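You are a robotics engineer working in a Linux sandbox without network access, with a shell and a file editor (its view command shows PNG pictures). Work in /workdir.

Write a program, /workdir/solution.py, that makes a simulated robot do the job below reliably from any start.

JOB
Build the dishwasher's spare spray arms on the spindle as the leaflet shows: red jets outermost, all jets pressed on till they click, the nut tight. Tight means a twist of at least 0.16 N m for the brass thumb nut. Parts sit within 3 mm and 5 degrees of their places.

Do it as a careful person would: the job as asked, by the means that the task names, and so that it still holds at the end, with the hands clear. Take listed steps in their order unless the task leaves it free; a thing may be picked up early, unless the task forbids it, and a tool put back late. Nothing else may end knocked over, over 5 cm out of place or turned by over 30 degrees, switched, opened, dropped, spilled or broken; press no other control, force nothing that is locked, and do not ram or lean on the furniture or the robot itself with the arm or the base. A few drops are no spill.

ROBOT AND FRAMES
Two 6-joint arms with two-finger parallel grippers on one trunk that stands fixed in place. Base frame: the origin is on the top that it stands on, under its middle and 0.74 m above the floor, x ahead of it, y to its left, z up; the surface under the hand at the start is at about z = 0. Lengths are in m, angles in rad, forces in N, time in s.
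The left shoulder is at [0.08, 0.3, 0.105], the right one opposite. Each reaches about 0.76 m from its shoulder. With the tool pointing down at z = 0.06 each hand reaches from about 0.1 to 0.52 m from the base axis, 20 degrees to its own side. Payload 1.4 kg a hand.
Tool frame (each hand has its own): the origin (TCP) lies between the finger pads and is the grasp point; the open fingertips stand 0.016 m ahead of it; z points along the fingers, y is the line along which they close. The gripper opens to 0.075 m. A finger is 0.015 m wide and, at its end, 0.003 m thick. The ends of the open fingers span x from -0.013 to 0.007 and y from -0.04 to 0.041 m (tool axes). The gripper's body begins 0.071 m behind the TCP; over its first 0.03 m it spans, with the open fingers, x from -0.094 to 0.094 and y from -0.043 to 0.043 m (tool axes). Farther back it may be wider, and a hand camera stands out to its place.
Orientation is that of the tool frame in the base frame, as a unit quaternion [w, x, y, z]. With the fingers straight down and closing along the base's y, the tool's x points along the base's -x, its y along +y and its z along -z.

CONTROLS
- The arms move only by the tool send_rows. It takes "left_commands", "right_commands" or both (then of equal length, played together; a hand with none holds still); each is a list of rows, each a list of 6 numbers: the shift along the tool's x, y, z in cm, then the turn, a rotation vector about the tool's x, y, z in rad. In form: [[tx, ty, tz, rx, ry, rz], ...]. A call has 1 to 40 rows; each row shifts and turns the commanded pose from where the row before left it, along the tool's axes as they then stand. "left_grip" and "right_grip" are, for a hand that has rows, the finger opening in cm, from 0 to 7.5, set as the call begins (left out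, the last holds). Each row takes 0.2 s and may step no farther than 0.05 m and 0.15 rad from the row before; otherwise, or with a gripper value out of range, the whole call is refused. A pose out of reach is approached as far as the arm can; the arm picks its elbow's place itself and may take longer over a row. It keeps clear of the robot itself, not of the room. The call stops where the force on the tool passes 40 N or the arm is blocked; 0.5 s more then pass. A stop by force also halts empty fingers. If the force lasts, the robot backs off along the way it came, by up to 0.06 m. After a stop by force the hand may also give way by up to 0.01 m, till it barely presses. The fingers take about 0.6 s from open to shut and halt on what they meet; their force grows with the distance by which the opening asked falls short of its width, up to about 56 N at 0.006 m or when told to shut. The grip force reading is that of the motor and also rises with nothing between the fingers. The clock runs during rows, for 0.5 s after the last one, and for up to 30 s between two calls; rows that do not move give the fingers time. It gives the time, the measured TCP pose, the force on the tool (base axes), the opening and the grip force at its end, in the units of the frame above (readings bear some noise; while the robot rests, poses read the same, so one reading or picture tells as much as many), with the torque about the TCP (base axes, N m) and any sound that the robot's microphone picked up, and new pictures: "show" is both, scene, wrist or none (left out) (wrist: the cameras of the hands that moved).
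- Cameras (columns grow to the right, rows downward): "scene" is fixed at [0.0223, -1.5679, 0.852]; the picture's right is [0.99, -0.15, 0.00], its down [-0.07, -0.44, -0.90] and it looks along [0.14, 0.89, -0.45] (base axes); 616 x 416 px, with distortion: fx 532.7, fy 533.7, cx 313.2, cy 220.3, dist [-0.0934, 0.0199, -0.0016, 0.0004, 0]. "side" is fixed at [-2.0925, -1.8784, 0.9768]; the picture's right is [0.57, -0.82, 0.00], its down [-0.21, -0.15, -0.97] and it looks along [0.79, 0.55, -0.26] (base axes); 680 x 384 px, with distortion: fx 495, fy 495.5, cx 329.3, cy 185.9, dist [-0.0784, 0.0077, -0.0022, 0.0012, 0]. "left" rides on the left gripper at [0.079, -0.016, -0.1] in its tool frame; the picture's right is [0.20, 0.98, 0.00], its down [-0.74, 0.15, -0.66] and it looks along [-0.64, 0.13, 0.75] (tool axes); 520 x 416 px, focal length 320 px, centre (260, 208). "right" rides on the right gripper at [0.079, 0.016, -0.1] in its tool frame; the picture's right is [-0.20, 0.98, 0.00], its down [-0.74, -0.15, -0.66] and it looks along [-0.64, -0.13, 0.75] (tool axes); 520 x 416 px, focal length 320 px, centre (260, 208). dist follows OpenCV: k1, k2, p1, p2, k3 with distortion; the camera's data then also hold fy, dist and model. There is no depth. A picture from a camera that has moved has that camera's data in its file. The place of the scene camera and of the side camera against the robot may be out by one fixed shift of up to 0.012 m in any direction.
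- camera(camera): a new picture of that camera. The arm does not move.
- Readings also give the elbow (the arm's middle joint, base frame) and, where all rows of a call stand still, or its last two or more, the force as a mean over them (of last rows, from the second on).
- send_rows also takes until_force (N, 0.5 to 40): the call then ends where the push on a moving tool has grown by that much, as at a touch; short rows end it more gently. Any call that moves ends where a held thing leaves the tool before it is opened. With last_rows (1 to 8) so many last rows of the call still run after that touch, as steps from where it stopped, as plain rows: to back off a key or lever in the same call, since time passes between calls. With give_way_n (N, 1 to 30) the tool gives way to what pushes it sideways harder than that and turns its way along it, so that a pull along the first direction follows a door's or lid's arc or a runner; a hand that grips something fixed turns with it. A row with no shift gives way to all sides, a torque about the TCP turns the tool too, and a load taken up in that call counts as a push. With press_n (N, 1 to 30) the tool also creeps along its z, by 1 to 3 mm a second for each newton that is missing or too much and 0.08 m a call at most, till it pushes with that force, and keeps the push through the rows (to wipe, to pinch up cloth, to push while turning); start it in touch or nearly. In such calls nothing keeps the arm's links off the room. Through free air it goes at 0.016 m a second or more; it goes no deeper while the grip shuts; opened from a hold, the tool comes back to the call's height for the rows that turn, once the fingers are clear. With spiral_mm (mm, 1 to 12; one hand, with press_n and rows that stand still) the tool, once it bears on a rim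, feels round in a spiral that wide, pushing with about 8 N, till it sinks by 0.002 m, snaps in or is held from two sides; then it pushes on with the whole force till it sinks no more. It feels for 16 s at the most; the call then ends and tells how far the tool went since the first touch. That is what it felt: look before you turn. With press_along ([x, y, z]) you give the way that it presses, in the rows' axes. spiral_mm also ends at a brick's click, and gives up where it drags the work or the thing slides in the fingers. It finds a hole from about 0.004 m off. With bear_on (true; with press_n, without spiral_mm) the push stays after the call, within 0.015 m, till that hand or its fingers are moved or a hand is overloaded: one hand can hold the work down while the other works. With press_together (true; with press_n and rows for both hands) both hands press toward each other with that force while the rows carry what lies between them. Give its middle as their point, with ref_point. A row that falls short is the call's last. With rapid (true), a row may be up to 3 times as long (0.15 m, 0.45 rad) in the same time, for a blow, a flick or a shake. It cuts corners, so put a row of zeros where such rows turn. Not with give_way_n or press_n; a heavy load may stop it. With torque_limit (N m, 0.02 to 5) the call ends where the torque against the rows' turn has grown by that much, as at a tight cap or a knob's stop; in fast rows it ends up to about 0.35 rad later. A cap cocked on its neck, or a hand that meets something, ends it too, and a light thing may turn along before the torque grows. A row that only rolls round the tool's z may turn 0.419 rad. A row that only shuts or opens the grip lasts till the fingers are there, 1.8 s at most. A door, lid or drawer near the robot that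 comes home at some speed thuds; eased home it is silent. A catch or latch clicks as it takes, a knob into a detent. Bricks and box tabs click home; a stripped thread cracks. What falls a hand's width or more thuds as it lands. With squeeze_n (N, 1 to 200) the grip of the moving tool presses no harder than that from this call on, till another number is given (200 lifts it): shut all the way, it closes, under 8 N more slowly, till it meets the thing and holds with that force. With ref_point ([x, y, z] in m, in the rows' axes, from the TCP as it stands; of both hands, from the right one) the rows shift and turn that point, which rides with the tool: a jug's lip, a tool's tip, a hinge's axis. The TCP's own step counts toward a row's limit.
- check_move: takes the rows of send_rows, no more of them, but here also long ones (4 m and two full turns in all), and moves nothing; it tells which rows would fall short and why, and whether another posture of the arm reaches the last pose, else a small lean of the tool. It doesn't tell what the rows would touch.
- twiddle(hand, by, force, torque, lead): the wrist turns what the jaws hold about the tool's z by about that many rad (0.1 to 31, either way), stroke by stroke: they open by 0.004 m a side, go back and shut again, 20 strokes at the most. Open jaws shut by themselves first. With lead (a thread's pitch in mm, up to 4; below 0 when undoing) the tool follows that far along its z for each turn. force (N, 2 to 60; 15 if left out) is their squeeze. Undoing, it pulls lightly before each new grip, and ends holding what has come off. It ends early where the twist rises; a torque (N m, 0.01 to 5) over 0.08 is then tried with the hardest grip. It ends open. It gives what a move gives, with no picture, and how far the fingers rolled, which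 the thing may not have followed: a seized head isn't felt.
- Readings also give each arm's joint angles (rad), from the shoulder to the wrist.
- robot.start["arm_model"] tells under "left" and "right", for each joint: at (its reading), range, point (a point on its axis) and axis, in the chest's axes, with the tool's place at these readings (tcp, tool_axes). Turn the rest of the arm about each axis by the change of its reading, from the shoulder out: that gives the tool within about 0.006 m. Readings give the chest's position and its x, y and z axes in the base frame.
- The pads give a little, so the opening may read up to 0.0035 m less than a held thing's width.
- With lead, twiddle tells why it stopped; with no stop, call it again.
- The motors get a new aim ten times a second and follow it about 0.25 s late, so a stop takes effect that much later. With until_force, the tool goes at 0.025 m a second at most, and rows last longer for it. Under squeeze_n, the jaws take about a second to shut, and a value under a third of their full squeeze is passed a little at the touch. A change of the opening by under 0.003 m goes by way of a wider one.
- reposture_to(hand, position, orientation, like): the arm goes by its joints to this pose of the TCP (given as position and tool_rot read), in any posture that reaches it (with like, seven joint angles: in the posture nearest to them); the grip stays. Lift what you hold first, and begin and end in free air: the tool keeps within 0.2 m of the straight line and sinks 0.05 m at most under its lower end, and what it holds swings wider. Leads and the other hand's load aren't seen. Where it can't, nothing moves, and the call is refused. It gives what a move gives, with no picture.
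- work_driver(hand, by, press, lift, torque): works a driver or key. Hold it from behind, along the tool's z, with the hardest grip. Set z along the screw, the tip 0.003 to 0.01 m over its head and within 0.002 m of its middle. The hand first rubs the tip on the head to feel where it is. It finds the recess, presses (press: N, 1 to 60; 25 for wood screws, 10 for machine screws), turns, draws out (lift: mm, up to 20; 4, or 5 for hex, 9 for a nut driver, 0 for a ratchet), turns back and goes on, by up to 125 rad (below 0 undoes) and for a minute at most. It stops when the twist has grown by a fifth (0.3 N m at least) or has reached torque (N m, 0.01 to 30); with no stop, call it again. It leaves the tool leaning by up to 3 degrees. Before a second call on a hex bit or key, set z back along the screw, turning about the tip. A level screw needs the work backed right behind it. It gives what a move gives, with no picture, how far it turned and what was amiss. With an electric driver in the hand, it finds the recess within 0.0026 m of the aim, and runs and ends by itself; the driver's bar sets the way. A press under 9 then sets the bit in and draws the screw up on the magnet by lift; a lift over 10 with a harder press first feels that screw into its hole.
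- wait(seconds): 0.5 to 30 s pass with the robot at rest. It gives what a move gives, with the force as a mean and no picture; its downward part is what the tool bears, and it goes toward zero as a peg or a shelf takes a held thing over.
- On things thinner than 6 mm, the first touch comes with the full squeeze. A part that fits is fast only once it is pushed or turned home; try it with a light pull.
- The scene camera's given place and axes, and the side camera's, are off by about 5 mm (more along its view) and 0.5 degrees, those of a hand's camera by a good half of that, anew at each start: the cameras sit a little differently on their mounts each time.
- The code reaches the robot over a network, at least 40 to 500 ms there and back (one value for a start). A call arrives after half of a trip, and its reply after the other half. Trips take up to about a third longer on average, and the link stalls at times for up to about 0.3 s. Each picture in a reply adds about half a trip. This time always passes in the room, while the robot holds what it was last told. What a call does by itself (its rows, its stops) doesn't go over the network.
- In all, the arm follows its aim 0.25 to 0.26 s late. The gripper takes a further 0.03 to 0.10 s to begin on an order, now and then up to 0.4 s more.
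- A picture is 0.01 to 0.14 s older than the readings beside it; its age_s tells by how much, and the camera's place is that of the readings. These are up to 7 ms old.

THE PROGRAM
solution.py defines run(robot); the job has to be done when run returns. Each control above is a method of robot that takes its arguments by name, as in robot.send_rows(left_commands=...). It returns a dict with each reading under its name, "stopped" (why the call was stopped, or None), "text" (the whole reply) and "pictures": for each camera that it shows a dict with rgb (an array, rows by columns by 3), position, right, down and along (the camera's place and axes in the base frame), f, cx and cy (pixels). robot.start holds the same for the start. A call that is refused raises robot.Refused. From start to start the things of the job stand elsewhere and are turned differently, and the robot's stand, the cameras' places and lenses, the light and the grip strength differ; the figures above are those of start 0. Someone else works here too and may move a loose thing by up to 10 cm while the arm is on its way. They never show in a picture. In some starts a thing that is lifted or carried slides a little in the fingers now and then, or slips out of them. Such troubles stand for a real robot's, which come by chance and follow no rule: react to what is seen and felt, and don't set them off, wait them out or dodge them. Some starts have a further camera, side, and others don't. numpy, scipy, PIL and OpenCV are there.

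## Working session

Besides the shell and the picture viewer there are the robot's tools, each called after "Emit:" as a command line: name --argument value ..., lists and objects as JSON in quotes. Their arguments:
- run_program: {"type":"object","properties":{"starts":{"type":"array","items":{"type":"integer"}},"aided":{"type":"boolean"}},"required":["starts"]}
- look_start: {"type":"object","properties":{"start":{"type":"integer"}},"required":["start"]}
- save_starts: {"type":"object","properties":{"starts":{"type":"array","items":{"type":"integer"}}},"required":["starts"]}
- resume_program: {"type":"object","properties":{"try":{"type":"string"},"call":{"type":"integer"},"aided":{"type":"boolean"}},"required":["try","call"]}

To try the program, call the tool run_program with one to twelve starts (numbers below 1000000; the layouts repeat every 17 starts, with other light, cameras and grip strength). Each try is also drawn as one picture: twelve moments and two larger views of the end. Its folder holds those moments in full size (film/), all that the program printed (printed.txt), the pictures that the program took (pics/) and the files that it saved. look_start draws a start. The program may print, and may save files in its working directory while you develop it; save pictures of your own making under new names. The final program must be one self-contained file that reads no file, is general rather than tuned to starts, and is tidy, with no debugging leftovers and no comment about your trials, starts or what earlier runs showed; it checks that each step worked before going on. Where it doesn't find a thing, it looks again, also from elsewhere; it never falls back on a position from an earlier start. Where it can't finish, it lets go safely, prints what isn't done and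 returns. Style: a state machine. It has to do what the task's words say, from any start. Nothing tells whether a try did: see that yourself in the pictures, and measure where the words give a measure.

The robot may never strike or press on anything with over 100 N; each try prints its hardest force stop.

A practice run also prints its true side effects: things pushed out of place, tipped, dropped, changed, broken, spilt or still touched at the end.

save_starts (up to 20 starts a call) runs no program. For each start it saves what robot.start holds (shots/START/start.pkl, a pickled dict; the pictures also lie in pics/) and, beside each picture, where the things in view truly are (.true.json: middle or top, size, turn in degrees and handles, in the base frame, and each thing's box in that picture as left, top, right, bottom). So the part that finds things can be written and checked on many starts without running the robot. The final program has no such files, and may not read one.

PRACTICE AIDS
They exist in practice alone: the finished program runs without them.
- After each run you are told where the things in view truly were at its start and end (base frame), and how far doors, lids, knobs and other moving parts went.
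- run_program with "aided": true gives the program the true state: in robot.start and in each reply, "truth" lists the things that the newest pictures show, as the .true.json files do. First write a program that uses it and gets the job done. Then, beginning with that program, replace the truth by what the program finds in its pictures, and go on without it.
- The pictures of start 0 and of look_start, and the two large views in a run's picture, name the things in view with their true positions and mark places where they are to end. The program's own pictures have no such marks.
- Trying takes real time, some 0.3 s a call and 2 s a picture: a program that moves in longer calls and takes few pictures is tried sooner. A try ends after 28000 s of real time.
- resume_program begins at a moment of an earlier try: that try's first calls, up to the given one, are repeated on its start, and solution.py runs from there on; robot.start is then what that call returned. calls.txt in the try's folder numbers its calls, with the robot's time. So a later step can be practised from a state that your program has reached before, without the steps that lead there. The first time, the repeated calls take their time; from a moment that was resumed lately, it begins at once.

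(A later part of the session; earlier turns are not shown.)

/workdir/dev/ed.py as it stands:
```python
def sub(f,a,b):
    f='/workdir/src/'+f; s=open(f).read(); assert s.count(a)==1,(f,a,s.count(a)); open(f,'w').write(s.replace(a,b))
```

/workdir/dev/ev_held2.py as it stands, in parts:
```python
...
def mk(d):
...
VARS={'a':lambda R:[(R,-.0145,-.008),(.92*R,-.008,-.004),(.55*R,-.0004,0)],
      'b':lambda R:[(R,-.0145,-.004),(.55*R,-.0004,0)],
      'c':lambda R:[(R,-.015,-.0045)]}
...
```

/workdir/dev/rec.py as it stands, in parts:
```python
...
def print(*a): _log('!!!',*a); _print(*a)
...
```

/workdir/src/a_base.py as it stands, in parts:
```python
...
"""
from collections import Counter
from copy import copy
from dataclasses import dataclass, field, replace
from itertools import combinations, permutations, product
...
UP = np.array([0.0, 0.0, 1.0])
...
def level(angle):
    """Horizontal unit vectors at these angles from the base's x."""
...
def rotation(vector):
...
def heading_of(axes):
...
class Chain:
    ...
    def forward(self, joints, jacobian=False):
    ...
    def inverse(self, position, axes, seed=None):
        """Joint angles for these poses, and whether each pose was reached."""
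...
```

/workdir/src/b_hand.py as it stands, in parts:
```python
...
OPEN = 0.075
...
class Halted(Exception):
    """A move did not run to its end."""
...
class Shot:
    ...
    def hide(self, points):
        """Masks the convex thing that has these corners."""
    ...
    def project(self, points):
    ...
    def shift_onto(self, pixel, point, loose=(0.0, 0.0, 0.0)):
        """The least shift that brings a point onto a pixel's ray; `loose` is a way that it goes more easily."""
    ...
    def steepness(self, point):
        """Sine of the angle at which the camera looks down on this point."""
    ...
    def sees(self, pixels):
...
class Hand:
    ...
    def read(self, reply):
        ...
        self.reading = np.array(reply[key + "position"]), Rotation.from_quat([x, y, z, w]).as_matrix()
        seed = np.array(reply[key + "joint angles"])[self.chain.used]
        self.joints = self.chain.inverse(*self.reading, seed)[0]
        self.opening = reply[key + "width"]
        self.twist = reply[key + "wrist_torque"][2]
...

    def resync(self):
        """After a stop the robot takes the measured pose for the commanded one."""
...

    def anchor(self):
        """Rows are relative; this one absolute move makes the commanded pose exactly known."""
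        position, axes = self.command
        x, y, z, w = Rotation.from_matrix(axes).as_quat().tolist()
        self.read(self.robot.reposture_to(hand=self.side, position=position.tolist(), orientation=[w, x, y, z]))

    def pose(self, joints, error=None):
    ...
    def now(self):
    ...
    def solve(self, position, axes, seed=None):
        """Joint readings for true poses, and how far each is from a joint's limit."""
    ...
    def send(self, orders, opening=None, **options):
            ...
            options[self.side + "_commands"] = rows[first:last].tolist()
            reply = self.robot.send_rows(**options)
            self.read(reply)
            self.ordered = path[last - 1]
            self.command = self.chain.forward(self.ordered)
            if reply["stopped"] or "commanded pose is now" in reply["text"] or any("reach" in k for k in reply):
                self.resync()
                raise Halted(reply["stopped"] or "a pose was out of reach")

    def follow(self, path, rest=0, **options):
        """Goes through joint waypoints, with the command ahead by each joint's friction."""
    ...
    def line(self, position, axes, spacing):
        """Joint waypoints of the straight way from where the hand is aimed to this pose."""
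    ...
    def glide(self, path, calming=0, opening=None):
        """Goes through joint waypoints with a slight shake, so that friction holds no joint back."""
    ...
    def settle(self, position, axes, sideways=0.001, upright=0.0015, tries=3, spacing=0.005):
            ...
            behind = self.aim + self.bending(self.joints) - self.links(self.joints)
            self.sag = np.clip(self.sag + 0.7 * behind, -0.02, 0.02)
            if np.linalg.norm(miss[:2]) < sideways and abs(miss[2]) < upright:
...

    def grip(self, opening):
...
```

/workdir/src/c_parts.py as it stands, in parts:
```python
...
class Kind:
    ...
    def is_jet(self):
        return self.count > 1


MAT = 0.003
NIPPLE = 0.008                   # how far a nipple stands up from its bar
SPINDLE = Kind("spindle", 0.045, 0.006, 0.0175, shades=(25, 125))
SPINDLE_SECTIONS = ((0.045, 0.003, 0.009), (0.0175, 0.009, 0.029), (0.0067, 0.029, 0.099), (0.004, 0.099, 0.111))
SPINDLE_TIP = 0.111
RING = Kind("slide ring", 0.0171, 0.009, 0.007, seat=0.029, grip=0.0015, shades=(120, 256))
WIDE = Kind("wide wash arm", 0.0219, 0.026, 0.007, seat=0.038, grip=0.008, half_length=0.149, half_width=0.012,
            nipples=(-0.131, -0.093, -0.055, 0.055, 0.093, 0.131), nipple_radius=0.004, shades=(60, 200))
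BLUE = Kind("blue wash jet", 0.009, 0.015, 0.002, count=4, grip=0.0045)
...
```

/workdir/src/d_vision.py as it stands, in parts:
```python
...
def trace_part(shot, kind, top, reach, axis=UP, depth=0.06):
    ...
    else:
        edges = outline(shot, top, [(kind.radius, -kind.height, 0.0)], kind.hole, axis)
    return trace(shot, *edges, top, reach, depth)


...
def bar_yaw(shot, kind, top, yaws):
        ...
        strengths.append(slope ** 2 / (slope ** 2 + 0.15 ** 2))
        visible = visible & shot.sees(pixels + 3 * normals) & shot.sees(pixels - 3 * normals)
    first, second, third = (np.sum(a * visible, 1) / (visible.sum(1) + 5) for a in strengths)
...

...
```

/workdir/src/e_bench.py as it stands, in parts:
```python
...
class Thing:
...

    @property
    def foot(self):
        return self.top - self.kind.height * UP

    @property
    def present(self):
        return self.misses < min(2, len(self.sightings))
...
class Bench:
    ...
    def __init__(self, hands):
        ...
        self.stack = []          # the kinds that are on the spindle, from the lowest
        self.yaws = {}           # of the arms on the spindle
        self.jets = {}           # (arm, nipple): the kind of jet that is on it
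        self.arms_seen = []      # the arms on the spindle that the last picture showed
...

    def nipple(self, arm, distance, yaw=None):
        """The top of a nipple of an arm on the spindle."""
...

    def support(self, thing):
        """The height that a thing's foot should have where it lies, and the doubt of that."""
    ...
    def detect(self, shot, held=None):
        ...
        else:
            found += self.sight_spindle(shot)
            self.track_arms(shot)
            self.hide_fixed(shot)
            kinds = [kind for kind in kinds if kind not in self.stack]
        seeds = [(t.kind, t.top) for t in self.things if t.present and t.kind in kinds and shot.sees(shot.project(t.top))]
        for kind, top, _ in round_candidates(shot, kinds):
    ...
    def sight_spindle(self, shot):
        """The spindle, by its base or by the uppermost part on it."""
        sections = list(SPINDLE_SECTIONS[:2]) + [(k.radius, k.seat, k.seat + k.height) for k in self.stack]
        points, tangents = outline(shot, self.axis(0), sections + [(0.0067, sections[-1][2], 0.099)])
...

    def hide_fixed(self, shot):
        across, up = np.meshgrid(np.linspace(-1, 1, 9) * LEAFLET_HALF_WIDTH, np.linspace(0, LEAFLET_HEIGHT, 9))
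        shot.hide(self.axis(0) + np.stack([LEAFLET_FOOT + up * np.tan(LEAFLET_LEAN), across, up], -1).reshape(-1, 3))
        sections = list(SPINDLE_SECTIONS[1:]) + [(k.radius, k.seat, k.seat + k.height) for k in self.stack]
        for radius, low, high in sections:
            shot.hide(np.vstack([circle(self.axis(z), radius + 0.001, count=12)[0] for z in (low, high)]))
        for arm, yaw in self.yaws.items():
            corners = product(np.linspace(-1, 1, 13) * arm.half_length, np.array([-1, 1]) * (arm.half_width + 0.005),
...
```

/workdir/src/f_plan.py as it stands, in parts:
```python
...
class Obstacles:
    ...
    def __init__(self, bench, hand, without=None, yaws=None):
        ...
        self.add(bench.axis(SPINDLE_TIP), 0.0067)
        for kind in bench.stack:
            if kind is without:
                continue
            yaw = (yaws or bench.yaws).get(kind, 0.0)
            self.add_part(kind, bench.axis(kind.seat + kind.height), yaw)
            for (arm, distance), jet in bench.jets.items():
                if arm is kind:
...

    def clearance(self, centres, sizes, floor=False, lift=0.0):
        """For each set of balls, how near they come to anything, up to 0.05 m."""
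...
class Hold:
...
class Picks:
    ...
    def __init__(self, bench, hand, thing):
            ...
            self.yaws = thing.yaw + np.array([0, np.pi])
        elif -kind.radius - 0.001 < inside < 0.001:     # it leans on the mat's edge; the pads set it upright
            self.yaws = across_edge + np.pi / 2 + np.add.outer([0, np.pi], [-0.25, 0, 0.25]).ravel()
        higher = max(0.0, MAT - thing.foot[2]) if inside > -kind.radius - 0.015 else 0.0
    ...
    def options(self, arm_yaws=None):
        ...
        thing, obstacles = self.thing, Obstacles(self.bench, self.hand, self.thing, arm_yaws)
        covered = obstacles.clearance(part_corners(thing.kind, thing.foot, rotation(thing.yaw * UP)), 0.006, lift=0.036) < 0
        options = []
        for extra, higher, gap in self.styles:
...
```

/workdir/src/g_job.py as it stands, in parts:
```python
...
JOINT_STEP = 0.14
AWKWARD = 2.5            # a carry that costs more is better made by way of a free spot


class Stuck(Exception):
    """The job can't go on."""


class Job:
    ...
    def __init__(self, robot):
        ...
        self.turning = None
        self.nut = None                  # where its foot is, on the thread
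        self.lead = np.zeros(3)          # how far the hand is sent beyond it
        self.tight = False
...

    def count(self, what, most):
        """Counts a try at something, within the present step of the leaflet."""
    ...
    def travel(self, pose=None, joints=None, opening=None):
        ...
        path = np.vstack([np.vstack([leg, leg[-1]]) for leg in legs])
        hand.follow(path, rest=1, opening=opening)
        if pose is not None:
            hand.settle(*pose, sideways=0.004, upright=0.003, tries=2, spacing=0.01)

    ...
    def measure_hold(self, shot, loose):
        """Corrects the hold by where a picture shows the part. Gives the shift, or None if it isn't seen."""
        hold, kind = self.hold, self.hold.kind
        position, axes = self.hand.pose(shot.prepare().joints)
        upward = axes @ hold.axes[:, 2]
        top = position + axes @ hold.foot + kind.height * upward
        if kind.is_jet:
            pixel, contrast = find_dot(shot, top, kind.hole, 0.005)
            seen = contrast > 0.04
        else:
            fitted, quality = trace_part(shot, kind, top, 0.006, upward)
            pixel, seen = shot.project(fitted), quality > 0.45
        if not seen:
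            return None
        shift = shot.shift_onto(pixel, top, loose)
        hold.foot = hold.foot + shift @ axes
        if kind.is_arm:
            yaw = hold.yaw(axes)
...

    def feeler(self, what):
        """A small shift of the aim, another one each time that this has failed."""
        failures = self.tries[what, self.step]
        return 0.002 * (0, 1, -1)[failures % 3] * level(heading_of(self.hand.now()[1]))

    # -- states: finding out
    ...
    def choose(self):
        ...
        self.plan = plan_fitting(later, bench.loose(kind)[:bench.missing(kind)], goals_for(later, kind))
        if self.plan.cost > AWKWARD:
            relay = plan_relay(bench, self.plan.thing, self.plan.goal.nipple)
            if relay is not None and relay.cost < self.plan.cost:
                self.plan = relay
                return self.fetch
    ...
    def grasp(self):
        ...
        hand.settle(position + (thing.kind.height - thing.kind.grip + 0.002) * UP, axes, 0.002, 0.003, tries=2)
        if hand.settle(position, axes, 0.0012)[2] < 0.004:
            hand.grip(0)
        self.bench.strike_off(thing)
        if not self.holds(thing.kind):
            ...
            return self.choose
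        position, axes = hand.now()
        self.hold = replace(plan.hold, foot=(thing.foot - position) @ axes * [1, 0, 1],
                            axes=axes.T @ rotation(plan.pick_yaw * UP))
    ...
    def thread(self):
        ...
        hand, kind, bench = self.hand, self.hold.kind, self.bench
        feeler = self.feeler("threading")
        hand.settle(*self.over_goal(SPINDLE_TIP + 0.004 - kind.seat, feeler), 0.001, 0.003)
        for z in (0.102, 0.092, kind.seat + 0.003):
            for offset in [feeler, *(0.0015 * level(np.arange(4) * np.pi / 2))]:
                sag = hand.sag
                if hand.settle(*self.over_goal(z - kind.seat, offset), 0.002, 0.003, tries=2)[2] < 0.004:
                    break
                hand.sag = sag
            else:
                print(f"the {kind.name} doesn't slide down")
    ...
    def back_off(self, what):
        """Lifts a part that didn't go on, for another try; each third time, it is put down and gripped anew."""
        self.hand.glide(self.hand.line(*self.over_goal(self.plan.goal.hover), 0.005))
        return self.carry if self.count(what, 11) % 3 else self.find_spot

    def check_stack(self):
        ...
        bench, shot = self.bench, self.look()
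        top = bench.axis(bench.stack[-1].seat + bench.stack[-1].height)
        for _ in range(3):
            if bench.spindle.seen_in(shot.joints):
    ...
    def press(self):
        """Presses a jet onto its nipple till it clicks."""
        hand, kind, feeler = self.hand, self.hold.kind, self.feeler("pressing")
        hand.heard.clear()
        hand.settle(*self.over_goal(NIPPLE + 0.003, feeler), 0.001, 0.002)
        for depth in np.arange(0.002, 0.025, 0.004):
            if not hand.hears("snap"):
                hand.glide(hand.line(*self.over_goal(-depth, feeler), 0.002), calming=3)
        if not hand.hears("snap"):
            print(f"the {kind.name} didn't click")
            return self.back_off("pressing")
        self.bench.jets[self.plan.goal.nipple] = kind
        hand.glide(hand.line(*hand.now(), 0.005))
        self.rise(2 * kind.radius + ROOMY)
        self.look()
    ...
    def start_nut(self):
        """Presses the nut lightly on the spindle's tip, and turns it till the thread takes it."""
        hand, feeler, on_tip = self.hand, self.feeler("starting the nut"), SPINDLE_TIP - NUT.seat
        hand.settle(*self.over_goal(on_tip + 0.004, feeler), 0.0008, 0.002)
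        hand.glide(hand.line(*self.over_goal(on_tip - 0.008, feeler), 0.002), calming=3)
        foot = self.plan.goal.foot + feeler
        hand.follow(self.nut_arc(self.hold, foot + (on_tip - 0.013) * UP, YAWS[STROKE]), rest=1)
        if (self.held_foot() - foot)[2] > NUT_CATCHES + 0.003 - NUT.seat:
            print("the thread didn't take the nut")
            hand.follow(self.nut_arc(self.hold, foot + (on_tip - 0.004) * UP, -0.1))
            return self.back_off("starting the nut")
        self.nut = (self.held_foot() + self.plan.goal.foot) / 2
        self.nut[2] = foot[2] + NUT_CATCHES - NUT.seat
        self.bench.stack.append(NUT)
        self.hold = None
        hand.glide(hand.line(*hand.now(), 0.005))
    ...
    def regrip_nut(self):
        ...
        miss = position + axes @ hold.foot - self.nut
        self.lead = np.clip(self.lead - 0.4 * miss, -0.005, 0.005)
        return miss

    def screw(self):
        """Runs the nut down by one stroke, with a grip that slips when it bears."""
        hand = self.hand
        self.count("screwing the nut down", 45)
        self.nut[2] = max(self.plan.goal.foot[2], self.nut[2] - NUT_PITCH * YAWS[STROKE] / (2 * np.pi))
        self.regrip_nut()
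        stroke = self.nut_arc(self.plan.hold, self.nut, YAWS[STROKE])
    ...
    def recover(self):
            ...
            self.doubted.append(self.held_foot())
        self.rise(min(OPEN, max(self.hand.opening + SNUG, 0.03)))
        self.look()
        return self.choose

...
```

```bash
cd /workdir && cat > dev/ev_held5.py <<'E'
from ev_held2 import *
res={}; meta=[]
for d in D:
    kind=K[d['kind']]
    if not kind.is_jet or d['shift'] is None: continue
    if d['f'].endswith('25') and d['n']>420: continue
    s=mk(d); p,R=d['pose']; prior=d['foot']-d['shift']; prior[1]=0
    top=p+R@prior+kind.height*S.UP; T=s.tones.copy(); meta.append((d['tilt'],d['f'][-2:],d['n']))
    for name,(k,g,reach) in dict(base=(1,1,.005),wide=(1,1,.008),c5=(.5,0,.008),c3=(.3,.1,.008),c2=(.2,.2,.008),c1=(.15,.05,.008)).items():
        m=T.mean(2,keepdims=True); s.tones=np.float32(k*(T-m)+g*m)
        fit,q=S.trace(s,*S.outline(s,top,VARS['a'](kind.radius),kind.hole),top,reach,.03)
        sh=s.shift_onto(s.project(fit),top,0.8*S.UP if d['st']=='GRASP' else 2*S.UP)@R
        res.setdefault(name,[]).append([*sh*1e3,q])
t=np.array([m[0] for m in meta]); bad=np.array([m[1]=='18' and 455<m[2]<510 for m in meta])
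for name,r in res.items():
    r=np.array(r); print(name,'bad',r[bad].round(2).tolist())
    for lo,hi in((0,.2),(.2,.5),(.5,1)):
        m=(t>=lo)&(t<hi)&~bad; print('   ',lo,m.sum(),'mean',r[m].mean(0),'sd',r[m].std(0),'max',np.abs(r[m,:3]).max(0),'minq',np.sort(r[m,3])[:3])
E
python3 dev/ev_held5.py
```

```text
base bad [[-1.53, 0.32, -1.37, 0.51], [-1.59, -2.18, -2.99, 0.42], [-3.31, 3.22, -4.35, 0.23], [-3.66, 2.71, -5.02, 0.24], [-1.72, 0.84, -2.43, 0.48]]
    0 161 mean [-0.22  0.05 -0.37  0.79] sd [0.34 0.35 0.39 0.05] max [1.4  1.3  1.84] minq [0.5  0.53 0.57]
    0.2 138 mean [-0.25  0.13 -0.31  0.8 ] sd [0.46 0.36 0.52 0.04] max [2.42 1.08 2.62] minq [0.65 0.68 0.7 ]
    0.5 28 mean [-0.33  0.13 -0.31  0.75] sd [0.87 0.64 0.94 0.06] max [1.74 2.06 2.28] minq [0.63 0.63 0.67]
wide bad [[-5.76, -0.57, -5.85, 0.5], [-4.63, -1.8, -7.66, 0.47], [-4.35, -0.46, -6.69, 0.31], [-4.3, -0.42, -6.64, 0.31], [-4.59, 2.55, -6.61, 0.5]]
    0 161 mean [-0.22  0.05 -0.37  0.79] sd [0.34 0.35 0.39 0.05] max [1.4  1.3  1.84] minq [0.5  0.53 0.57]
    0.2 138 mean [-0.25  0.13 -0.31  0.8 ] sd [0.46 0.36 0.52 0.04] max [2.42 1.08 2.62] minq [0.65 0.68 0.7 ]
    0.5 28 mean [-0.33  0.13 -0.31  0.75] sd [0.87 0.64 0.94 0.06] max [1.74 2.06 2.28] minq [0.63 0.63 0.67]
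c5 bad [[-3.5, -0.72, -3.49, 0.18], [-4.87, 1.29, -7.26, 0.19], [2.97, 1.35, 4.55, 0.13], [2.91, 1.09, 4.43, 0.13], [-4.81, -0.6, -7.61, 0.22]]
    0 161 mean [-0.21 -0.03 -0.44  0.51] sd [0.35 0.47 0.41 0.08] max [1.45 1.52 1.9 ] minq [0.25 0.29 0.3 ]
    0.2 138 mean [-0.24  0.11 -0.33  0.48] sd [0.52 0.47 0.59 0.08] max [3.05 1.62 3.38] minq [0.3  0.31 0.31]
    0.5 28 mean [-0.13  0.1  -0.1   0.43] sd [0.84 0.38 0.95 0.07] max [1.7 0.9 2.2] minq [0.31 0.33 0.35]
c3 bad [[-3.42, -0.58, -3.39, 0.17], [-5.34, 5.85, -7.46, 0.18], [-2.76, -7.62, -6.92, 0.11], [-3.29, -8.57, -8.21, 0.11], [-5.08, -0.39, -7.99, 0.19]]
    0 161 mean [-0.23  0.01 -0.43  0.44] sd [0.34 0.4  0.39 0.07] max [1.43 1.22 1.87] minq [0.22 0.25 0.25]
    0.2 138 mean [-0.25  0.11 -0.33  0.45] sd [0.46 0.36 0.53 0.08] max [2.46 1.08 2.67] minq [0.28 0.29 0.31]
    0.5 28 mean [-0.23  0.11 -0.2   0.4 ] sd [0.86 0.44 0.97 0.05] max [1.79 1.24 2.34] minq [0.31 0.32 0.34]
c2 bad [[-3.4, -0.59, -3.37, 0.22], [-5.33, 5.78, -7.44, 0.24], [-2.72, -7.6, -6.85, 0.17], [-4.74, 0.99, -7.0, 0.18], [-5.25, 5.78, -7.35, 0.23]]
    0 161 mean [-0.24  0.07 -0.42  0.51] sd [0.34 0.42 0.42 0.06] max [1.44 3.05 2.76] minq [0.28 0.31 0.33]
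    0.2 138 mean [-0.25  0.12 -0.32  0.53] sd [0.46 0.35 0.53 0.07] max [2.42 0.95 2.65] minq [0.34 0.37 0.37]
    0.5 28 mean [-0.29  0.   -0.26  0.49] sd [0.89 0.39 0.98 0.05] max [1.75 1.23 2.29] minq [0.39 0.39 0.42]
c1 bad [[-3.41, -0.49, -3.36, 0.08], [-5.42, 5.95, -7.58, 0.08], [3.01, 1.35, 4.6, 0.06], [2.97, 1.19, 4.52, 0.06], [-3.0, 1.5, -4.28, 0.1]]
    0 161 mean [-0.23  0.01 -0.45  0.22] sd [0.34 0.43 0.39 0.05] max [1.44 1.46 1.88] minq [0.1  0.11 0.11]
    0.2 138 mean [-0.25  0.09 -0.33  0.23] sd [0.47 0.38 0.55 0.06] max [2.46 1.35 3.18] minq [0.11 0.13 0.13]
    0.5 28 mean [-0.21  0.12 -0.19  0.2 ] sd [0.86 0.43 0.96 0.04] max [1.8  1.27 2.35] minq [0.12 0.13 0.14]
```

```bash
cd /workdir && grep -h '!!!' runs/027_*/log.txt | sort | uniq -c | sort -rn | head -40; grep -c "didn't take the nut" runs/027_*/log.txt; python3 dev/presses.py 2>&1 | tail -30
```

```text
     28 !!! the blue wash jet didn't click
     21 !!! the yellow rinse jet didn't click
      8 !!! the red drive jet didn't click
      8 !!! done
      5 !!! the thread didn't take the nut
      5 !!! stopped: the fingers lost the nut
      4 !!! the wide wash arm isn't where it was
      3 !!! the thin rinse arm doesn't slide down
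      3 !!! the fingers didn't get the brass thumb nut
      2 !!! the yellow rinse jet isn't where it was
      2 !!! the thin rinse arm isn't where it was
      2 !!! the slide ring doesn't slide down
      2 !!! the blue wash jet isn't where it was
      1 !!! the yellow rinse jet has slipped from the fingers
      1 !!! the yellow rinse jet has shifted in the fingers
      1 !!! the red drive jet isn't where it was
      1 !!! the brass thumb nut isn't where it was
      1 !!! the brass thumb nut has slipped from the fingers
      1 !!! stopped: stopped in row 9 (left hand): the held thing left the tool; the commanded pose is now the measured one
      1 !!! stopped: stopped in row 20 (right hand): the held thing left the tool; the commanded pose is now the measured one
      1 !!! stopped: stopped in row 1 (right hand): the held thing left the tool; the commanded pose is now the measured one
      1 !!! not done: yellow rinse jet, brass thumb nut, tightening the nut
      1 !!! not done: wide wash arm, blue wash jet, red drive jet, spacer bush, thin rinse arm, yellow rinse jet, brass thumb nut, tightening the nut
      1 !!! not done: tightening the nut
      1 !!! can't go on: too many tries at screwing the nut down
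      1 !!! can't go on: too many tries at pressing
      1 !!! can't go on: no hand can get at the wide wash arm
runs/027_start18/log.txt:0
runs/027_start19/log.txt:2
runs/027_start20/log.txt:0
runs/027_start21/log.txt:0
runs/027_start22/log.txt:0
runs/027_start23/log.txt:0
runs/027_start24/log.txt:0
runs/027_start25/log.txt:0
runs/027_start26/log.txt:0
runs/027_start27/log.txt:0
runs/027_start28/log.txt:0
runs/027_start29/log.txt:3
```

```bash
cd /workdir && grep -n -B12 -A6 "didn't take the nut" runs/027_start19/log.txt | cut -c1-220 | head -70; grep -h "fingers lost the nut" -B8 runs/027_start2[0-8]/log.txt runs/027_start1?/log.txt | cut -c1-200 | head -40
```

```text
416-    true-believed [-0.5 -0.3  0.5] tilt 0 yaw 11.0
417-#573 t=1692 cpu=131 GRASP
418-      settle #574 z 37 miss [ 1.2 -0.3  2.1] sag [13. -8.  8. -4. 15.  5.]
419-      settle #575 z 25 miss [-0.6 -0.6 -1.3] sag [ 14. -10.   7.  -3.  14.   8.]
420-      held #577 shift [0.4 0.1 0.4] foot [ 5.2  0.1 22.5] w 31.0 true-believed [-0.1 -0.3  0.2] tilt 0 yaw 11.0
421-#577 t=1703 cpu=131 CARRY
422-      settle #581 z 145 miss [-0.6 -2.1 -2.2] sag [  7. -15.   3. -13.  -9.  -4.]
423-      look #582 spindle [(array([-1.5, -1.4]), 0.73)] arms [('wide', 270.9, [(89.0, 0)]), ('thin', 0.9, [(-180.0, 0)])] new []
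424-      held #582 shift [-0.1 -0.  -0.1] foot [ 5.1  0.1 22.4] w 31.0 true-believed [ 1.9 -2.  -0.8] tilt 1 yaw 85.0
425-      goal shift [-1.3 -0.3 -0.8] 
426-#582 t=1718 cpu=132 START_NUT
427-      settle #585 z 136 miss [-0.9 -0.1 -1.9] sag [  9. -15.  -4.  -9.  -2.   2.]
428:!!! the thread didn't take the nut
429-#589 t=1742 cpu=132 CARRY
430-      settle #593 z 145 miss [1.  1.  3.3] sag [  8. -16.  11. -14.  11.  12.]
431-      look #594 spindle [(array([-0.4, -2.3]), 0.73)] arms [('wide', 270.1, [(89.0, 0)]), ('thin', 1.0, [(-180.0, 0)])] new []
432-      held #594 shift [0.1 0.1 0.1] foot [ 5.2  0.2 22.5] w 31.0 true-believed [ 1.1 -1.5 -1. ] tilt 0 yaw 86.0
433-      goal shift [-0.1 -0.8 -1.1] 
434-#594 t=1753 cpu=133 START_NUT
435-      settle #597 z 135 miss [ 0.4 -0.1  4.1] sag [12.  1.  0. -2. 12.  8.]
436:!!! the thread didn't take the nut
437-#601 t=1777 cpu=133 CARRY
438-      settle #605 z 144 miss [-0.  -1.1  0.6] sag [  7.  -7. -11.  -5.   4.   9.]
439-      look #606 spindle [(array([-0.8, -1.8]), 0.71)] arms [('wide', 270.4, [(89.0, 0)]), ('thin', 0.8, [(-180.0, 0)])] new []
440-      held #606 shift [ 0.  -0.1  0. ] foot [ 5.2  0.1 22.5] w 30.9 true-believed [ 1.4 -1.6 -1. ] tilt 0 yaw 86.0
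441-      goal shift [-0.6 -0.5 -0.9] 
442-#606 t=1789 cpu=134 START_NUT
#601 t=1777 cpu=133 CARRY
      settle #605 z 144 miss [-0.  -1.1  0.6] sag [  7.  -7. -11.  -5.   4.   9.]
      look #606 spindle [(array([-0.8, -1.8]), 0.71)] arms [('wide', 270.4, [(89.0, 0)]), ('thin', 0.8, [(-180.0, 0)])] new []
      held #606 shift [ 0.  -0.1  0. ] foot [ 5.2  0.1 22.5] w 30.9 true-believed [ 1.4 -1.6 -1. ] tilt 0 yaw 86.0
      goal shift [-0.6 -0.5 -0.9] 
#606 t=1789 cpu=134 START_NUT
      settle #609 z 136 miss [1.2 0.9 1.6] sag [  6. -13.  -9.  -3.  -7.   8.]
      regrip #613 z 105.3 [ 3.1  3.  10.7] twist before [-0.28, 0.08, -0.08] w 0.0309
!!! stopped: the fingers lost the nut
```

```bash
cd /workdir && sed -n 442,475p runs/027_start19/log.txt | cut -c1-200; python3 dev/tr.py runs/027_start19 583 589 595 601 607 616
```

```text
#606 t=1789 cpu=134 START_NUT
      settle #609 z 136 miss [1.2 0.9 1.6] sag [  6. -13.  -9.  -3.  -7.   8.]
      regrip #613 z 105.3 [ 3.1  3.  10.7] twist before [-0.28, 0.08, -0.08] w 0.0309
!!! stopped: the fingers lost the nut
#614 t=1818 cpu=134 RECOVER
      look #617 spindle [] arms [('thin', 6.1, [(-180.0, 0)])] new []
#617 t=1824 cpu=134 CHOOSE
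#617 t=1824 cpu=134 REACH_NUT
      settle #620 z 147 miss [2.3 0.1 0.5] sag [ 5. -9.  4.  1. -2. -4.]
      settle #623 z 127 miss [1.1 1.3 4.8] sag [  9. -16.  13.  -7.   3.   4.]
      regrip #624 z 105.0 [-2.  -2.2 -6. ] twist before [-0.04, -0.01, 0.02] w 0.045
      regrip #626 z 104.7 [0.3 0.7 4.2] twist before [-0.14, 0.07, 0.11] w 0.0314
      regrip #628 z 104.4 [-0.8  0.4  1.1] twist before [-0.2, 0.07, 0.19] w 0.031
      regrip #630 z 104.1 [0.2 0.8 1.4] twist before [-0.25, 0.02, 0.15] w 0.0312
      regrip #632 z 103.7 [-1.  -0.9  0.3] twist before [-0.22, 0.02, 0.15] w 0.031
      regrip #634 z 103.4 [-0.7 -0.6 -0.1] twist before [-0.18, 0.02, 0.11] w 0.031
      regrip #636 z 103.1 [-1.   2.3 -0.2] twist before [-0.18, -0.01, 0.14] w 0.0309
      regrip #638 z 102.8 [-0.2 -0.3  0. ] twist before [-0.19, 0.01, 0.12] w 0.0313
      regrip #640 z 102.5 [-0.3 -1.3 -0.5] twist before [-0.16, -0.05, 0.17] w 0.0308
      regrip #642 z 102.2 [ 1.8 -0.3  0.1] twist before [-0.12, 0.0, 0.07] w 0.0306
      regrip #644 z 101.9 [-1.1  0.2 -0.8] twist before [-0.12, 0.04, 0.11] w 0.0306
      regrip #646 z 101.6 [-1.6  2.6 -1.1] twist before [-0.32, -0.03, 0.16] w 0.0301
      regrip #648 z 101.2 [ 0.6 -2.1 -0.5] twist before [-0.36, 0.0, 0.14] w 0.0304
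      regrip #650 z 100.9 [-1.  -0.3  0.7] twist before [-0.31, 0.04, 0.14] w 0.0304
      regrip #652 z 100.6 [ 0.7  0.2 -0.7] twist before [-0.33, 0.03, 0.14] w 0.0304
      regrip #654 z 100.3 [ 0.7 -1.3  0.3] twist before [-0.4, 0.06, 0.12] w 0.0303
      regrip #656 z 100.0 [-0.6 -0.3  0.3] twist before [-0.36, 0.05, 0.14] w 0.0306
      regrip #658 z 99.7 [ 0.5  0.  -0. ] twist before [-0.41, 0.08, 0.09] w 0.0304
      regrip #660 z 99.4 [-0.9  1.6  0.3] twist before [-0.4, 0.02, 0.15] w 0.0305
      regrip #662 z 99.1 [ 0.8 -0.5 -0.1] twist before [-0.43, 0.1, 0.11] w 0.0304
      regrip #664 z 99.1 [ 1.2 -0.5 -0.2] twist before [-0.26, -0.06, 0.12] w 0.0304
      regrip #666 z 99.1 [-1.9 -0.7 -0.1] twist before [-0.42, 0.05, 0.1] w 0.0302
      regrip #668 z 99.1 [ 0.2 -0.7 -0.8] twist before [-0.36, 0.04, 0.12] w 0.0303
      regrip #670 z 99.1 [ 0.6 -0.2  1.1] twist before [-0.37, 0.06, 0.19] w 0.0307
--
583 16 p [385.9  82.5 133. ] aim [387.1  82.2 135.6] F [ 0.9  0.7 -1.3] T [-3.  1. -4.] w 31.0 g 51.4  
584 15 p [386.7  83.6 138.3] aim [387.1  82.2 135.6] F [-1.  -0.1 -1.8] T [-1. -1. -3.] w 31.0 g 50.7  
585 15 p [385.2  83.  134. ] aim [387.1  82.2 135.6] F [-2.  -1.2 -3. ] T [-1. -1. -2.] w 31.0 g 50.8  
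586 12 p [386.7  84.1 132.4] aim [387.1  82.2 123.6] F [3.6 2.9 2.4] T [-9.  4.  1.] w 31.0 g 50.6  
587 15 p [378.2  98.9 132.1] aim  F [-4.8 -9.4 -3.9] T [ 1. -1.  9.] w 31.0 g 51.1  
588 14 p [391.4  86.2 136.5] aim  F [-8.7 -6.2 -5.8] T [  2.  -6. -13.] w 31.0 g 51.2  
589 6 p [383.1  82.1 144.2] aim [387.1  82.2 144.6] F [5.5 4.4 2.4] T [0. 5. 7.] w 31.0 g 50.6  
--
595 16 p [387.4  82.2 132.8] aim [388.4  83.7 135.3] F [2.3 3.2 1.2] T [-7. -1. -2.] w 30.9 g 50.8  
596 15 p [388.4  85.7 141.7] aim [388.4  83.7 135.3] F [ 0.4 -0.7  0.2] T [0. 1. 6.] w 30.9 g 50.7  
597 15 p [387.8  84.4 139.3] aim [388.4  83.7 135.3] F [3.2 3.1 2. ] T [-1.  1.  4.] w 30.9 g 51.2  
598 12 p [387.   83.9 131.6] aim [388.4  83.7 123.3] F [-1.9 -1.3  1.1] T [-5.  4. -5.] w 30.9 g 51.4  
599 15 p [385.9 100.2 131.6] aim  F [-2.4 -8.4 -2. ] T [ 4. -3.  9.] w 30.9 g 51.3  
600 14 p [393.7  88.3 131.5] aim  F [-8.2 -5.8 -2.4] T [-3. -6. -9.] w 30.9 g 51.0  
601 6 p [389.2  82.4 132.8] aim [388.4  81.7 144.3] F [-0.2 -1.1 -2.8] T [11. -3. 10.] w 30.9 g 50.7  
--
607 16 p [387.5  80.4 133.1] aim [387.9  80.  135.5] F [5.4 5.8 1.6] T [-6. -1.  3.] w 30.9 g 51.0  
608 15 p [387.2  80.4 133.2] aim [387.9  80.  135.5] F [4.3 4.  1. ] T [-10.  -2.   1.] w 30.9 g 50.5  
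609 15 p [388.3  81.6 137.4] aim [387.9  80.  135.5] F [ 0.7  1.1 -0.2] T [-5. -3.  3.] w 30.9 g 50.6  
610 12 p [389.2  82.9 128.3] aim [387.9  80.  123.5] F [4.4 3.2 2.1] T [-7. 14.  6.] w 30.9 g 51.0  
611 15 p [380.1  91.4 127.3] aim  F [-3.6 -7.8 -5.1] T [-55.   9.  17.] w 30.9 g 50.9  
612 4 p [381.5  90.4 128.2] aim [381.2  90.5 127.5] F [5.6 8.8 3.3] T [-28.   8.  -8.] w 30.9 g 50.7  
613 17 p [391.3  85.4 137.6] aim  F [-7.5 -5.9 -3.5] T [ 0. -4. -9.] w 45.8 g 0.1  
614 20 p [379.8  96.5 138.4] aim  F [ -5.4 -11.1  -5. ] T [7. 0. 8.] w 0.0 g 11.7  
615 4 p [379.5  95.9 139.1] aim  F [-1.9 -1.8 -0.3] T [-2.  0.  1.] w 30.2 g 0.0  
616 13 p [381.9  89.9 157.1] aim [381.   90.6 167.4] F [3.4 6.9 2.7] T [-4.  9. -3.] w 30.2 g 0.0  
```

```bash
cd /workdir && cat > /tmp/e1.py <<'E'
import sys; sys.path.insert(0,'dev')
from ed import sub
sub('a_base.py','from collections import Counter\n','from collections import Counter\nfrom contextlib import suppress\n')
# --- hand
sub('b_hand.py','''        seed = np.array(reply[key + "joint angles"])[self.chain.used]
        self.joints = self.chain.inverse(*self.reading, seed)[0]
''','''        self.angles = list(reply[key + "joint angles"])
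        self.joints = self.chain.inverse(*self.reading, np.array(self.angles)[self.chain.used])[0]
''')
sub('b_hand.py','''    def anchor(self):
        """Rows are relative; this one absolute move makes the commanded pose exactly known."""
        position, axes = self.command
        x, y, z, w = Rotation.from_matrix(axes).as_quat().tolist()
        self.read(self.robot.reposture_to(hand=self.side, position=position.tolist(), orientation=[w, x, y, z]))
''','''    def check(self, reply):
        """Reads a move's reply, and raises Halted if the move was cut short."""
        self.read(reply)
        if reply["stopped"] or "commanded pose is now" in reply["text"] or any("reach" in key for key in reply):
            self.resync()
            raise Halted(reply["stopped"] or "a pose was out of reach")

    def anchor(self):
        """Rows are relative and their errors add up; this absolute move makes the commanded pose known again."""
        position, axes = self.command
        x, y, z, w = Rotation.from_matrix(axes).as_quat().tolist()
        with suppress(self.robot.Refused):
            self.check(self.robot.reposture_to(hand=self.side, position=position.tolist(), orientation=[w, x, y, z],
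                                               like=self.angles))
''')
sub('b_hand.py','''            reply = self.robot.send_rows(**options)
            self.read(reply)
            self.ordered = path[last - 1]
            self.command = self.chain.forward(self.ordered)
            if reply["stopped"] or "commanded pose is now" in reply["text"] or any("reach" in k for k in reply):
                self.resync()
                raise Halted(reply["stopped"] or "a pose was out of reach")
''','''            self.check(self.robot.send_rows(**options))
            self.ordered = path[last - 1]
            self.command = self.chain.forward(self.ordered)
''')
sub('b_hand.py','self.sag = np.clip(self.sag + 0.7 * behind, -0.02, 0.02)','self.sag = np.clip(self.sag + 0.7 * behind, -0.025, 0.025)')
# --- parts
sub('c_parts.py','''        return self.count > 1
''','''        return self.count > 1

    @property
    def sections(self):
        """Its round body as cylinders: the radius, and the heights of both ends above its foot."""
        if self.is_jet:
            return (self.radius, 0.0005, 0.007), (0.92 * self.radius, 0.007, 0.011), (0.55 * self.radius, 0.0146, 0.015)
        if self is NUT:
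            return (0.0094, 0.0, 0.005), (self.radius, 0.005, self.height)
        return ((self.radius, 0.0, self.height),)
''')
sub('d_vision.py','edges = outline(shot, top, [(kind.radius, -kind.height, 0.0)], kind.hole, axis)','edges = outline(shot, top - kind.height * axis, kind.sections, kind.hole, axis)')
sub('d_vision.py','visible = visible & shot.sees(pixels + 3 * normals) & shot.sees(pixels - 3 * normals)','visible = visible & shot.sees(pixels + 3 * normals) & shot.sees(pixels - 3 * normals) & (shot.steepness(edge) > 0.3)')
# --- bench
sub('e_bench.py','''        self.yaws = {}           # of the arms on the spindle
''','''        self.proud = 0.0         # how far the nut still stands above its seat
        self.yaws = {}           # of the arms on the spindle
''')
sub('e_bench.py','''    def nipple(self, arm, distance, yaw=None):''','''    def stack_sections(self):
        """The parts on the spindle as cylinders: radius, from, to."""
        feet = [kind.seat + self.proud * (kind is NUT) for kind in self.stack]
        return [(kind.radius, foot, foot + kind.height) for kind, foot in zip(self.stack, feet)]

    def nipple(self, arm, distance, yaw=None):''')
sub('e_bench.py','''    def support(self, thing):''','''    def leans(self, thing):
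        """Whether a small part stands aslant, half on the mat's edge."""
        return not thing.kind.is_arm and -thing.kind.radius - 0.001 < self.inside_mat(thing.top)[0] < 0.0015

    def support(self, thing):''')
sub('e_bench.py','''            found += self.sight_spindle(shot)
            self.track_arms(shot)
            self.hide_fixed(shot)
''','''            found += self.sight_spindle(shot)
            self.hide_spindle(shot)
            self.track_arms(shot)
            self.hide_arms_and_leaflet(shot)
''')
sub('e_bench.py','sections = list(SPINDLE_SECTIONS[:2]) + [(k.radius, k.seat, k.seat + k.height) for k in self.stack]','sections = [*SPINDLE_SECTIONS[:2], *self.stack_sections()]')
sub('e_bench.py','''    def hide_fixed(self, shot):
        across, up = np.meshgrid(np.linspace(-1, 1, 9) * LEAFLET_HALF_WIDTH, np.linspace(0, LEAFLET_HEIGHT, 9))
        shot.hide(self.axis(0) + np.stack([LEAFLET_FOOT + up * np.tan(LEAFLET_LEAN), across, up], -1).reshape(-1, 3))
        sections = list(SPINDLE_SECTIONS[1:]) + [(k.radius, k.seat, k.seat + k.height) for k in self.stack]
        for radius, low, high in sections:
            shot.hide(np.vstack([circle(self.axis(z), radius + 0.001, count=12)[0] for z in (low, high)]))
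''','''    def hide_spindle(self, shot):
        for radius, low, high in [*SPINDLE_SECTIONS[1:], *self.stack_sections()]:
            shot.hide(np.vstack([circle(self.axis(z), radius + 0.001, count=12)[0] for z in (low, high)]))

    def hide_arms_and_leaflet(self, shot):
        across, up = np.meshgrid(np.linspace(-1, 1, 9) * LEAFLET_HALF_WIDTH, np.linspace(0, LEAFLET_HEIGHT, 9))
        shot.hide(self.axis(0) + np.stack([LEAFLET_FOOT + up * np.tan(LEAFLET_LEAN), across, up], -1).reshape(-1, 3))
''')
# --- plan
sub('f_plan.py','''        for kind in bench.stack:
            if kind is without:
                continue
            yaw = (yaws or bench.yaws).get(kind, 0.0)
            self.add_part(kind, bench.axis(kind.seat + kind.height), yaw)
''','''        for kind, (_, _, top) in zip(bench.stack, bench.stack_sections()):
            if kind is without:
                continue
            yaw = (yaws or bench.yaws).get(kind, 0.0)
            self.add_part(kind, bench.axis(top), yaw)
''')
sub('f_plan.py','''    def clearance(self, centres, sizes, floor=False, lift=0.0):''','''    def covers(self, thing):
        """Whether something taller than the loose parts stands over a thing, so that it can't be lifted."""
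        nearby = copy(self)
        nearby.blocks = []
        return nearby.clearance(part_corners(thing.kind, thing.foot, rotation(thing.yaw * UP)), 0.006, lift=0.036) < 0

    def clearance(self, centres, sizes, floor=False, lift=0.0):''')
sub('f_plan.py','''        covered = obstacles.clearance(part_corners(thing.kind, thing.foot, rotation(thing.yaw * UP)), 0.006, lift=0.036) < 0
''','''        covered = obstacles.covers(thing)
''')
sub('f_plan.py','''        elif -kind.radius - 0.001 < inside < 0.001:     # it leans on the mat's edge; the pads set it upright
''','''        elif bench.leans(thing):     # closing across the edge, the pads set it nearly upright
''')
# --- job
sub('g_job.py','''AWKWARD = 2.5            # a carry that costs more is better made by way of a free spot
''','''AWKWARD = 2.5            # a carry that costs more is better made by way of a free spot
# Where a jet is sent till it clicks: height over its seat and shift along the bar. The soft arm makes
# about 0.5 N of each millimetre. The sweeps find a nipple that was missed; the last steps lift it off again.
PRESSING = np.array([(-2, 0), (-6, 0), (-10, 0), (-14, 0), (-4, 0), (-4, 6), (-4, -6), (-4, 0), (-10, 0), (-16, 0),
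                     (-4, 0), (-4, 9), (-4, -9), (-4, 0), (-12, 0), (-18, 0), (-24, 0),
                     (-8, 0), (0, 0), (4, 0), (8, 0), (12, 0)]) * 1e-3
''')
sub('g_job.py','''        hand.follow(path, rest=1, opening=opening)
        if pose''','''        hand.follow(path, rest=1, opening=opening)
        hand.anchor()
        if pose''')
sub('g_job.py','''        upward = axes @ hold.axes[:, 2]
        top = position + axes @ hold.foot + kind.height * upward
        if kind.is_jet:
            pixel, contrast = find_dot(shot, top, kind.hole, 0.005)
            seen = contrast > 0.04
        else:
            fitted, quality = trace_part(shot, kind, top, 0.006, upward)
            pixel, seen = shot.project(fitted), quality > 0.45
        if not seen:
            return None
        shift = shot.shift_onto(pixel, top, loose)
        hold.foot = hold.foot + shift @ axes
''','''        upward, pivot = axes @ hold.axes[:, 2], position + axes @ GRASP_POINT
        top = position + axes @ hold.foot + kind.height * upward
        fitted, quality = trace_part(shot, kind, top, 0.006, upward, 0.03)
        swings = [] if kind.is_jet else [rotation(angle * axes[:, 1]) for angle in (-0.3, 0.3)]
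        swung = [trace_part(shot, kind, pivot + turn @ (top - pivot), 0.006, turn @ upward, 0.03)[1] for turn in swings]
        if quality < 0.52 or max(swung, default=0) > quality + 0.03:
            return None
        shift = shot.shift_onto(shot.project(fitted), top, loose)
        hold.foot = hold.foot + shift @ axes
        hold.foot[1] = np.clip(hold.foot[1], -0.0008, 0.0008)
''')
sub('g_job.py','''"""Corrects the hold by where a picture shows the part. Gives the shift, or None if it isn't seen."""''','''"""Corrects the hold by where a picture shows the part. Gives the shift, or None if it doesn't sit as it should."""''')
sub('g_job.py','''    def feeler(self, what):
        """A small shift of the aim, another one each time that this has failed."""
        failures = self.tries[what, self.step]
        return 0.002 * (0, 1, -1)[failures % 3] * level(heading_of(self.hand.now()[1]))
''','''    def rub(self, height, radius):
        """Sends the held part round its goal in a widening spiral, so that its hole finds what it bears on."""
        shares = np.linspace(0, 1, 32)[1:]
        offsets = radius * shares[:, None] * level(5 * np.pi * shares)
        self.hand.glide(self.hand.solve(*self.over_goal(height, offsets), self.hand.aim)[0])
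''')
sub('g_job.py','''        if self.plan.cost > AWKWARD:
            relay = plan_relay(bench, self.plan.thing, self.plan.goal.nipple)
            if relay is not None and relay.cost < self.plan.cost:
''','''        leaning = bench.leans(self.plan.thing)
        if self.plan.cost > AWKWARD or leaning:
            relay = plan_relay(bench, self.plan.thing, self.plan.goal.nipple)
            if relay is not None and (relay.cost < self.plan.cost or leaning):
''')
sub('g_job.py','''        if hand.settle(position, axes, 0.0012)[2] < 0.004:
            hand.grip(0)
''','''        arrived = hand.settle(position, axes, 0.0012)[2] < 0.004
        position, axes = hand.now()
        if arrived:
            hand.grip(0)
''')
sub('g_job.py','''        position, axes = hand.now()
        self.hold = replace(''','''        self.hold = replace(''')
sub('g_job.py','''        feeler = self.feeler("threading")
        hand.settle(*self.over_goal(SPINDLE_TIP + 0.004 - kind.seat, feeler), 0.001, 0.003)
        for z in (0.102, 0.092, kind.seat + 0.003):
            for offset in [feeler, *(0.0015 * level(np.arange(4) * np.pi / 2))]:
                sag = hand.sag
                if hand.settle(*self.over_goal(z - kind.seat, offset), 0.002, 0.003, tries=2)[2] < 0.004:
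                    break
                hand.sag = sag
''','''        hand.settle(*self.over_goal(SPINDLE_TIP + 0.004 - kind.seat), 0.001, 0.003)
        for height in (0.102 - kind.seat, 0.092 - kind.seat, 0.003):
            for radius in (0.0, 0.004, 0.007):
                sag = hand.sag
                if radius:
                    self.rub(height - 0.002, radius)
                if hand.settle(*self.over_goal(height), 0.002, 0.003, tries=2)[2] < 0.004:
                    break
                hand.sag = sag
''')
sub('g_job.py','''each third time, it is put down''','''each second time, it is put down''')
sub('g_job.py','self.count(what, 11) % 3','self.count(what, 11) % 2')
sub('g_job.py','''        top = bench.axis(bench.stack[-1].seat + bench.stack[-1].height)
''','''        top = bench.axis(bench.stack_sections()[-1][2])
''')
sub('g_job.py','''        hand, kind, feeler = self.hand, self.hold.kind, self.feeler("pressing")
        hand.heard.clear()
        hand.settle(*self.over_goal(NIPPLE + 0.003, feeler), 0.001, 0.002)
        for depth in np.arange(0.002, 0.025, 0.004):
            if not hand.hears("snap"):
                hand.glide(hand.line(*self.over_goal(-depth, feeler), 0.002), calming=3)
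        if not hand.hears("snap"):
            print(f"the {kind.name} didn't click")
            return self.back_off("pressing")
        self.bench.jets[self.plan.goal.nipple] = kind
        hand.glide(hand.line(*hand.now(), 0.005))
''','''        hand, kind, goal = self.hand, self.hold.kind, self.plan.goal
        along = level(self.bench.yaws[goal.nipple[0]])
        hand.heard.clear()
        hand.settle(*self.over_goal(NIPPLE + 0.003), 0.001, 0.002)
        for height, shift in PRESSING:
            if not hand.hears("snap"):
                hand.glide(hand.line(*self.over_goal(height, shift * along), 0.002), calming=3)
        if not hand.hears("snap"):
            print(f"the {kind.name} didn't click")
            return self.back_off("pressing")
        self.bench.jets[goal.nipple] = kind
        position, axes = hand.now()
        hand.glide(hand.line(position - max((self.held_foot() - goal.foot)[2], 0) * UP, axes, 0.005))
''')
sub('g_job.py','''        hand, feeler, on_tip = self.hand, self.feeler("starting the nut"), SPINDLE_TIP - NUT.seat
        hand.settle(*self.over_goal(on_tip + 0.004, feeler), 0.0008, 0.002)
        hand.glide(hand.line(*self.over_goal(on_tip - 0.008, feeler), 0.002), calming=3)
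        foot = self.plan.goal.foot + feeler
        hand.follow(self.nut_arc(self.hold, foot + (on_tip - 0.013) * UP, YAWS[STROKE]), rest=1)
        if (self.held_foot() - foot)[2] > NUT_CATCHES + 0.003 - NUT.seat:
            print("the thread didn't take the nut")
            hand.follow(self.nut_arc(self.hold, foot + (on_tip - 0.004) * UP, -0.1))
            return self.back_off("starting the nut")
        self.nut = (self.held_foot() + self.plan.goal.foot) / 2
        self.nut[2] = foot[2] + NUT_CATCHES - NUT.seat
        self.bench.stack.append(NUT)
''','''        hand, foot, on_tip = self.hand, self.plan.goal.foot, SPINDLE_TIP - NUT.seat

        def sunk():
            return (self.held_foot() - foot)[2] < on_tip - 0.002

        hand.settle(*self.over_goal(on_tip + 0.004), 0.0008, 0.002)
        for radius in (0.0, 0.004, 0.007):
            if radius:
                self.rub(on_tip - 0.009, radius)
            hand.glide(hand.line(*self.over_goal(on_tip - 0.009), 0.002), calming=3)
            if sunk():
                break
        hand.follow(self.nut_arc(self.hold, foot + (on_tip - 0.013) * UP, YAWS[STROKE]), rest=1)
        if not sunk():
            print("the thread didn't take the nut")
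            hand.follow(self.nut_arc(self.hold, foot + (on_tip - 0.004) * UP, -0.1))
            return self.back_off("starting the nut")
        self.nut_seat = foot + (self.held_foot() - foot) * [0.5, 0.5, 0]
        self.bench.stack.append(NUT)
        self.bench.proud = NUT_CATCHES - NUT.seat
''')
sub('g_job.py','''        self.nut = None                  # where its foot is, on the thread
''','''        self.nut_seat = None             # where the hand has to take the nut's foot
''')
sub('g_job.py','''    def count(self, what, most):''','''    @property
    def nut(self):
        """Where the nut's foot is, on the thread."""
        return self.nut_seat + self.bench.proud * UP

    def count(self, what, most):''')
sub('g_job.py','''        self.nut[2] = max(self.plan.goal.foot[2], self.nut[2] - NUT_PITCH * YAWS[STROKE] / (2 * np.pi))
''','''        self.bench.proud = max(0.0, self.bench.proud - NUT_PITCH * YAWS[STROKE] / (2 * np.pi))
''')
sub('g_job.py','''        self.lead = np.clip(self.lead - 0.4 * miss, -0.005, 0.005)
        return miss
''','''        self.lead = np.clip(self.lead - 0.4 * miss, -0.005, 0.005)
        if np.abs(miss).max() > 0.003:
            sag = hand.sag
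            hand.settle(*hold.tool_pose(self.nut, self.plan.place_yaw), 0.0025, 0.002)
            hand.sag = sag
        return miss
''')
sub('g_job.py','''        self.rise(min(OPEN, max(self.hand.opening + SNUG, 0.03)))
        self.look()
''','''        self.rise(min(OPEN, max(self.hand.opening + SNUG, 0.045 if NUT in self.bench.stack else 0.03)))
        if NUT in self.bench.stack:
            return self.check_stack
        self.look()
''')
E
python3 /tmp/e1.py && ./mk.sh dev && cat dev/ev_plan.py
```

```text
2140 solution.py
import sys,time; sys.path.insert(0,'dev')
from refcal import *
KN={v:k for k,v in NAME.items()}
def job(n):
    log=pickle.load(open(folder(n)+'/calls.pkl','rb')); fake=Fake(log[0][2]); L,mat,E=pickle.load(open(f'dev/map{n}.pkl','rb'))
    J=S.Job(fake); B=J.bench
    for h in J.hands: h.error=E[h.side]
    for k,p,yaw,_ in truth(n): B.things.append(S.Thing(KN[k],p,yaw,[S.Sighting(KN[k],None,None,None,1)]*3))
    B.spindle=B.things[-1]; B.mat=B.spindle.top[:2]+np.array([[-.175,-.345],[.134,.345]]); return J
def way(B,h,q,pose,balls):
    O=S.Obstacles(B,h); up=S.column(balls,O,*h.planned(q),q); dn=S.column(balls,O,*pose); w=S.route(balls,O,up[-1],dn[-1])
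    if w is None: return dn[0],-99
    return dn[0],int(1000*O.clearance(*balls.at(S.polyline(w,.03)),True).min())
if __name__=='__main__':
  for n in map(int,sys.argv[1:]):
    J=job(n); B=J.bench; t0=time.time(); out=[]; Q={h:S.PARK for h in B.hands}
    while True:
        try: st=J.choose()
        except S.Stuck as e: out.append('STUCK '+str(e)); break
        if st in(J.inspect,J.reach_nut): break
        if st==J.turn_arm:
            a,g=J.turning; g=np.clip(g,-.8,.8); out.append('TURN %s %.0f %s'%(NAME[a],np.degrees(g),S.plan_turn(B,a,g) is not None)); B.yaws[a]+=g; continue
        p=J.plan; k=p.thing.kind; h=p.hand
        for o in B.hands:
            if o is not h: Q[o]=S.PARK
        q,w1=way(B,h,Q[h],p.hold.tool_pose(p.thing.foot+S.HOVER*S.UP,p.pick_yaw),S.Body(h,p.opening)); B.strike_off(p.thing)
        Q[h],w2=way(B,h,h.solve(*p.hold.tool_pose(p.thing.foot,p.pick_yaw))[0],p.hold.tool_pose(p.goal.foot+p.goal.hover*S.UP,p.place_yaw),S.Body(h,2*k.radius,p.hold))
        out.append(f"{'ASIDE-'*p.goal.aside}{NAME[k][:2]}{h.side[0].upper()}{p.hold.tilt*100:.0f}:{p.cost:.1f}"+(f"({w1},{w2})" if min(w1,w2)<15 else '')+('!yaw%d'%np.degrees(S.wrap(p.place_yaw-p.goal.yaw,np.pi)) if k.is_arm and abs(S.wrap(p.place_yaw-p.goal.yaw,np.pi))>.01 else ''))
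        if p.goal.aside: B.things.append(S.Thing(k,p.goal.foot+k.height*S.UP,p.place_yaw,p.thing.sightings)); continue
        if k.is_jet: B.jets[p.goal.nipple]=k
        else: B.stack.append(k)
        if k.is_arm: B.yaws[k]=p.place_yaw
    print(n,'%.0fs'%(time.time()-t0),' '.join(out),'| fix',[S.plan_turn(B,a,.1) is not None for a in B.yaws],flush=True)
```

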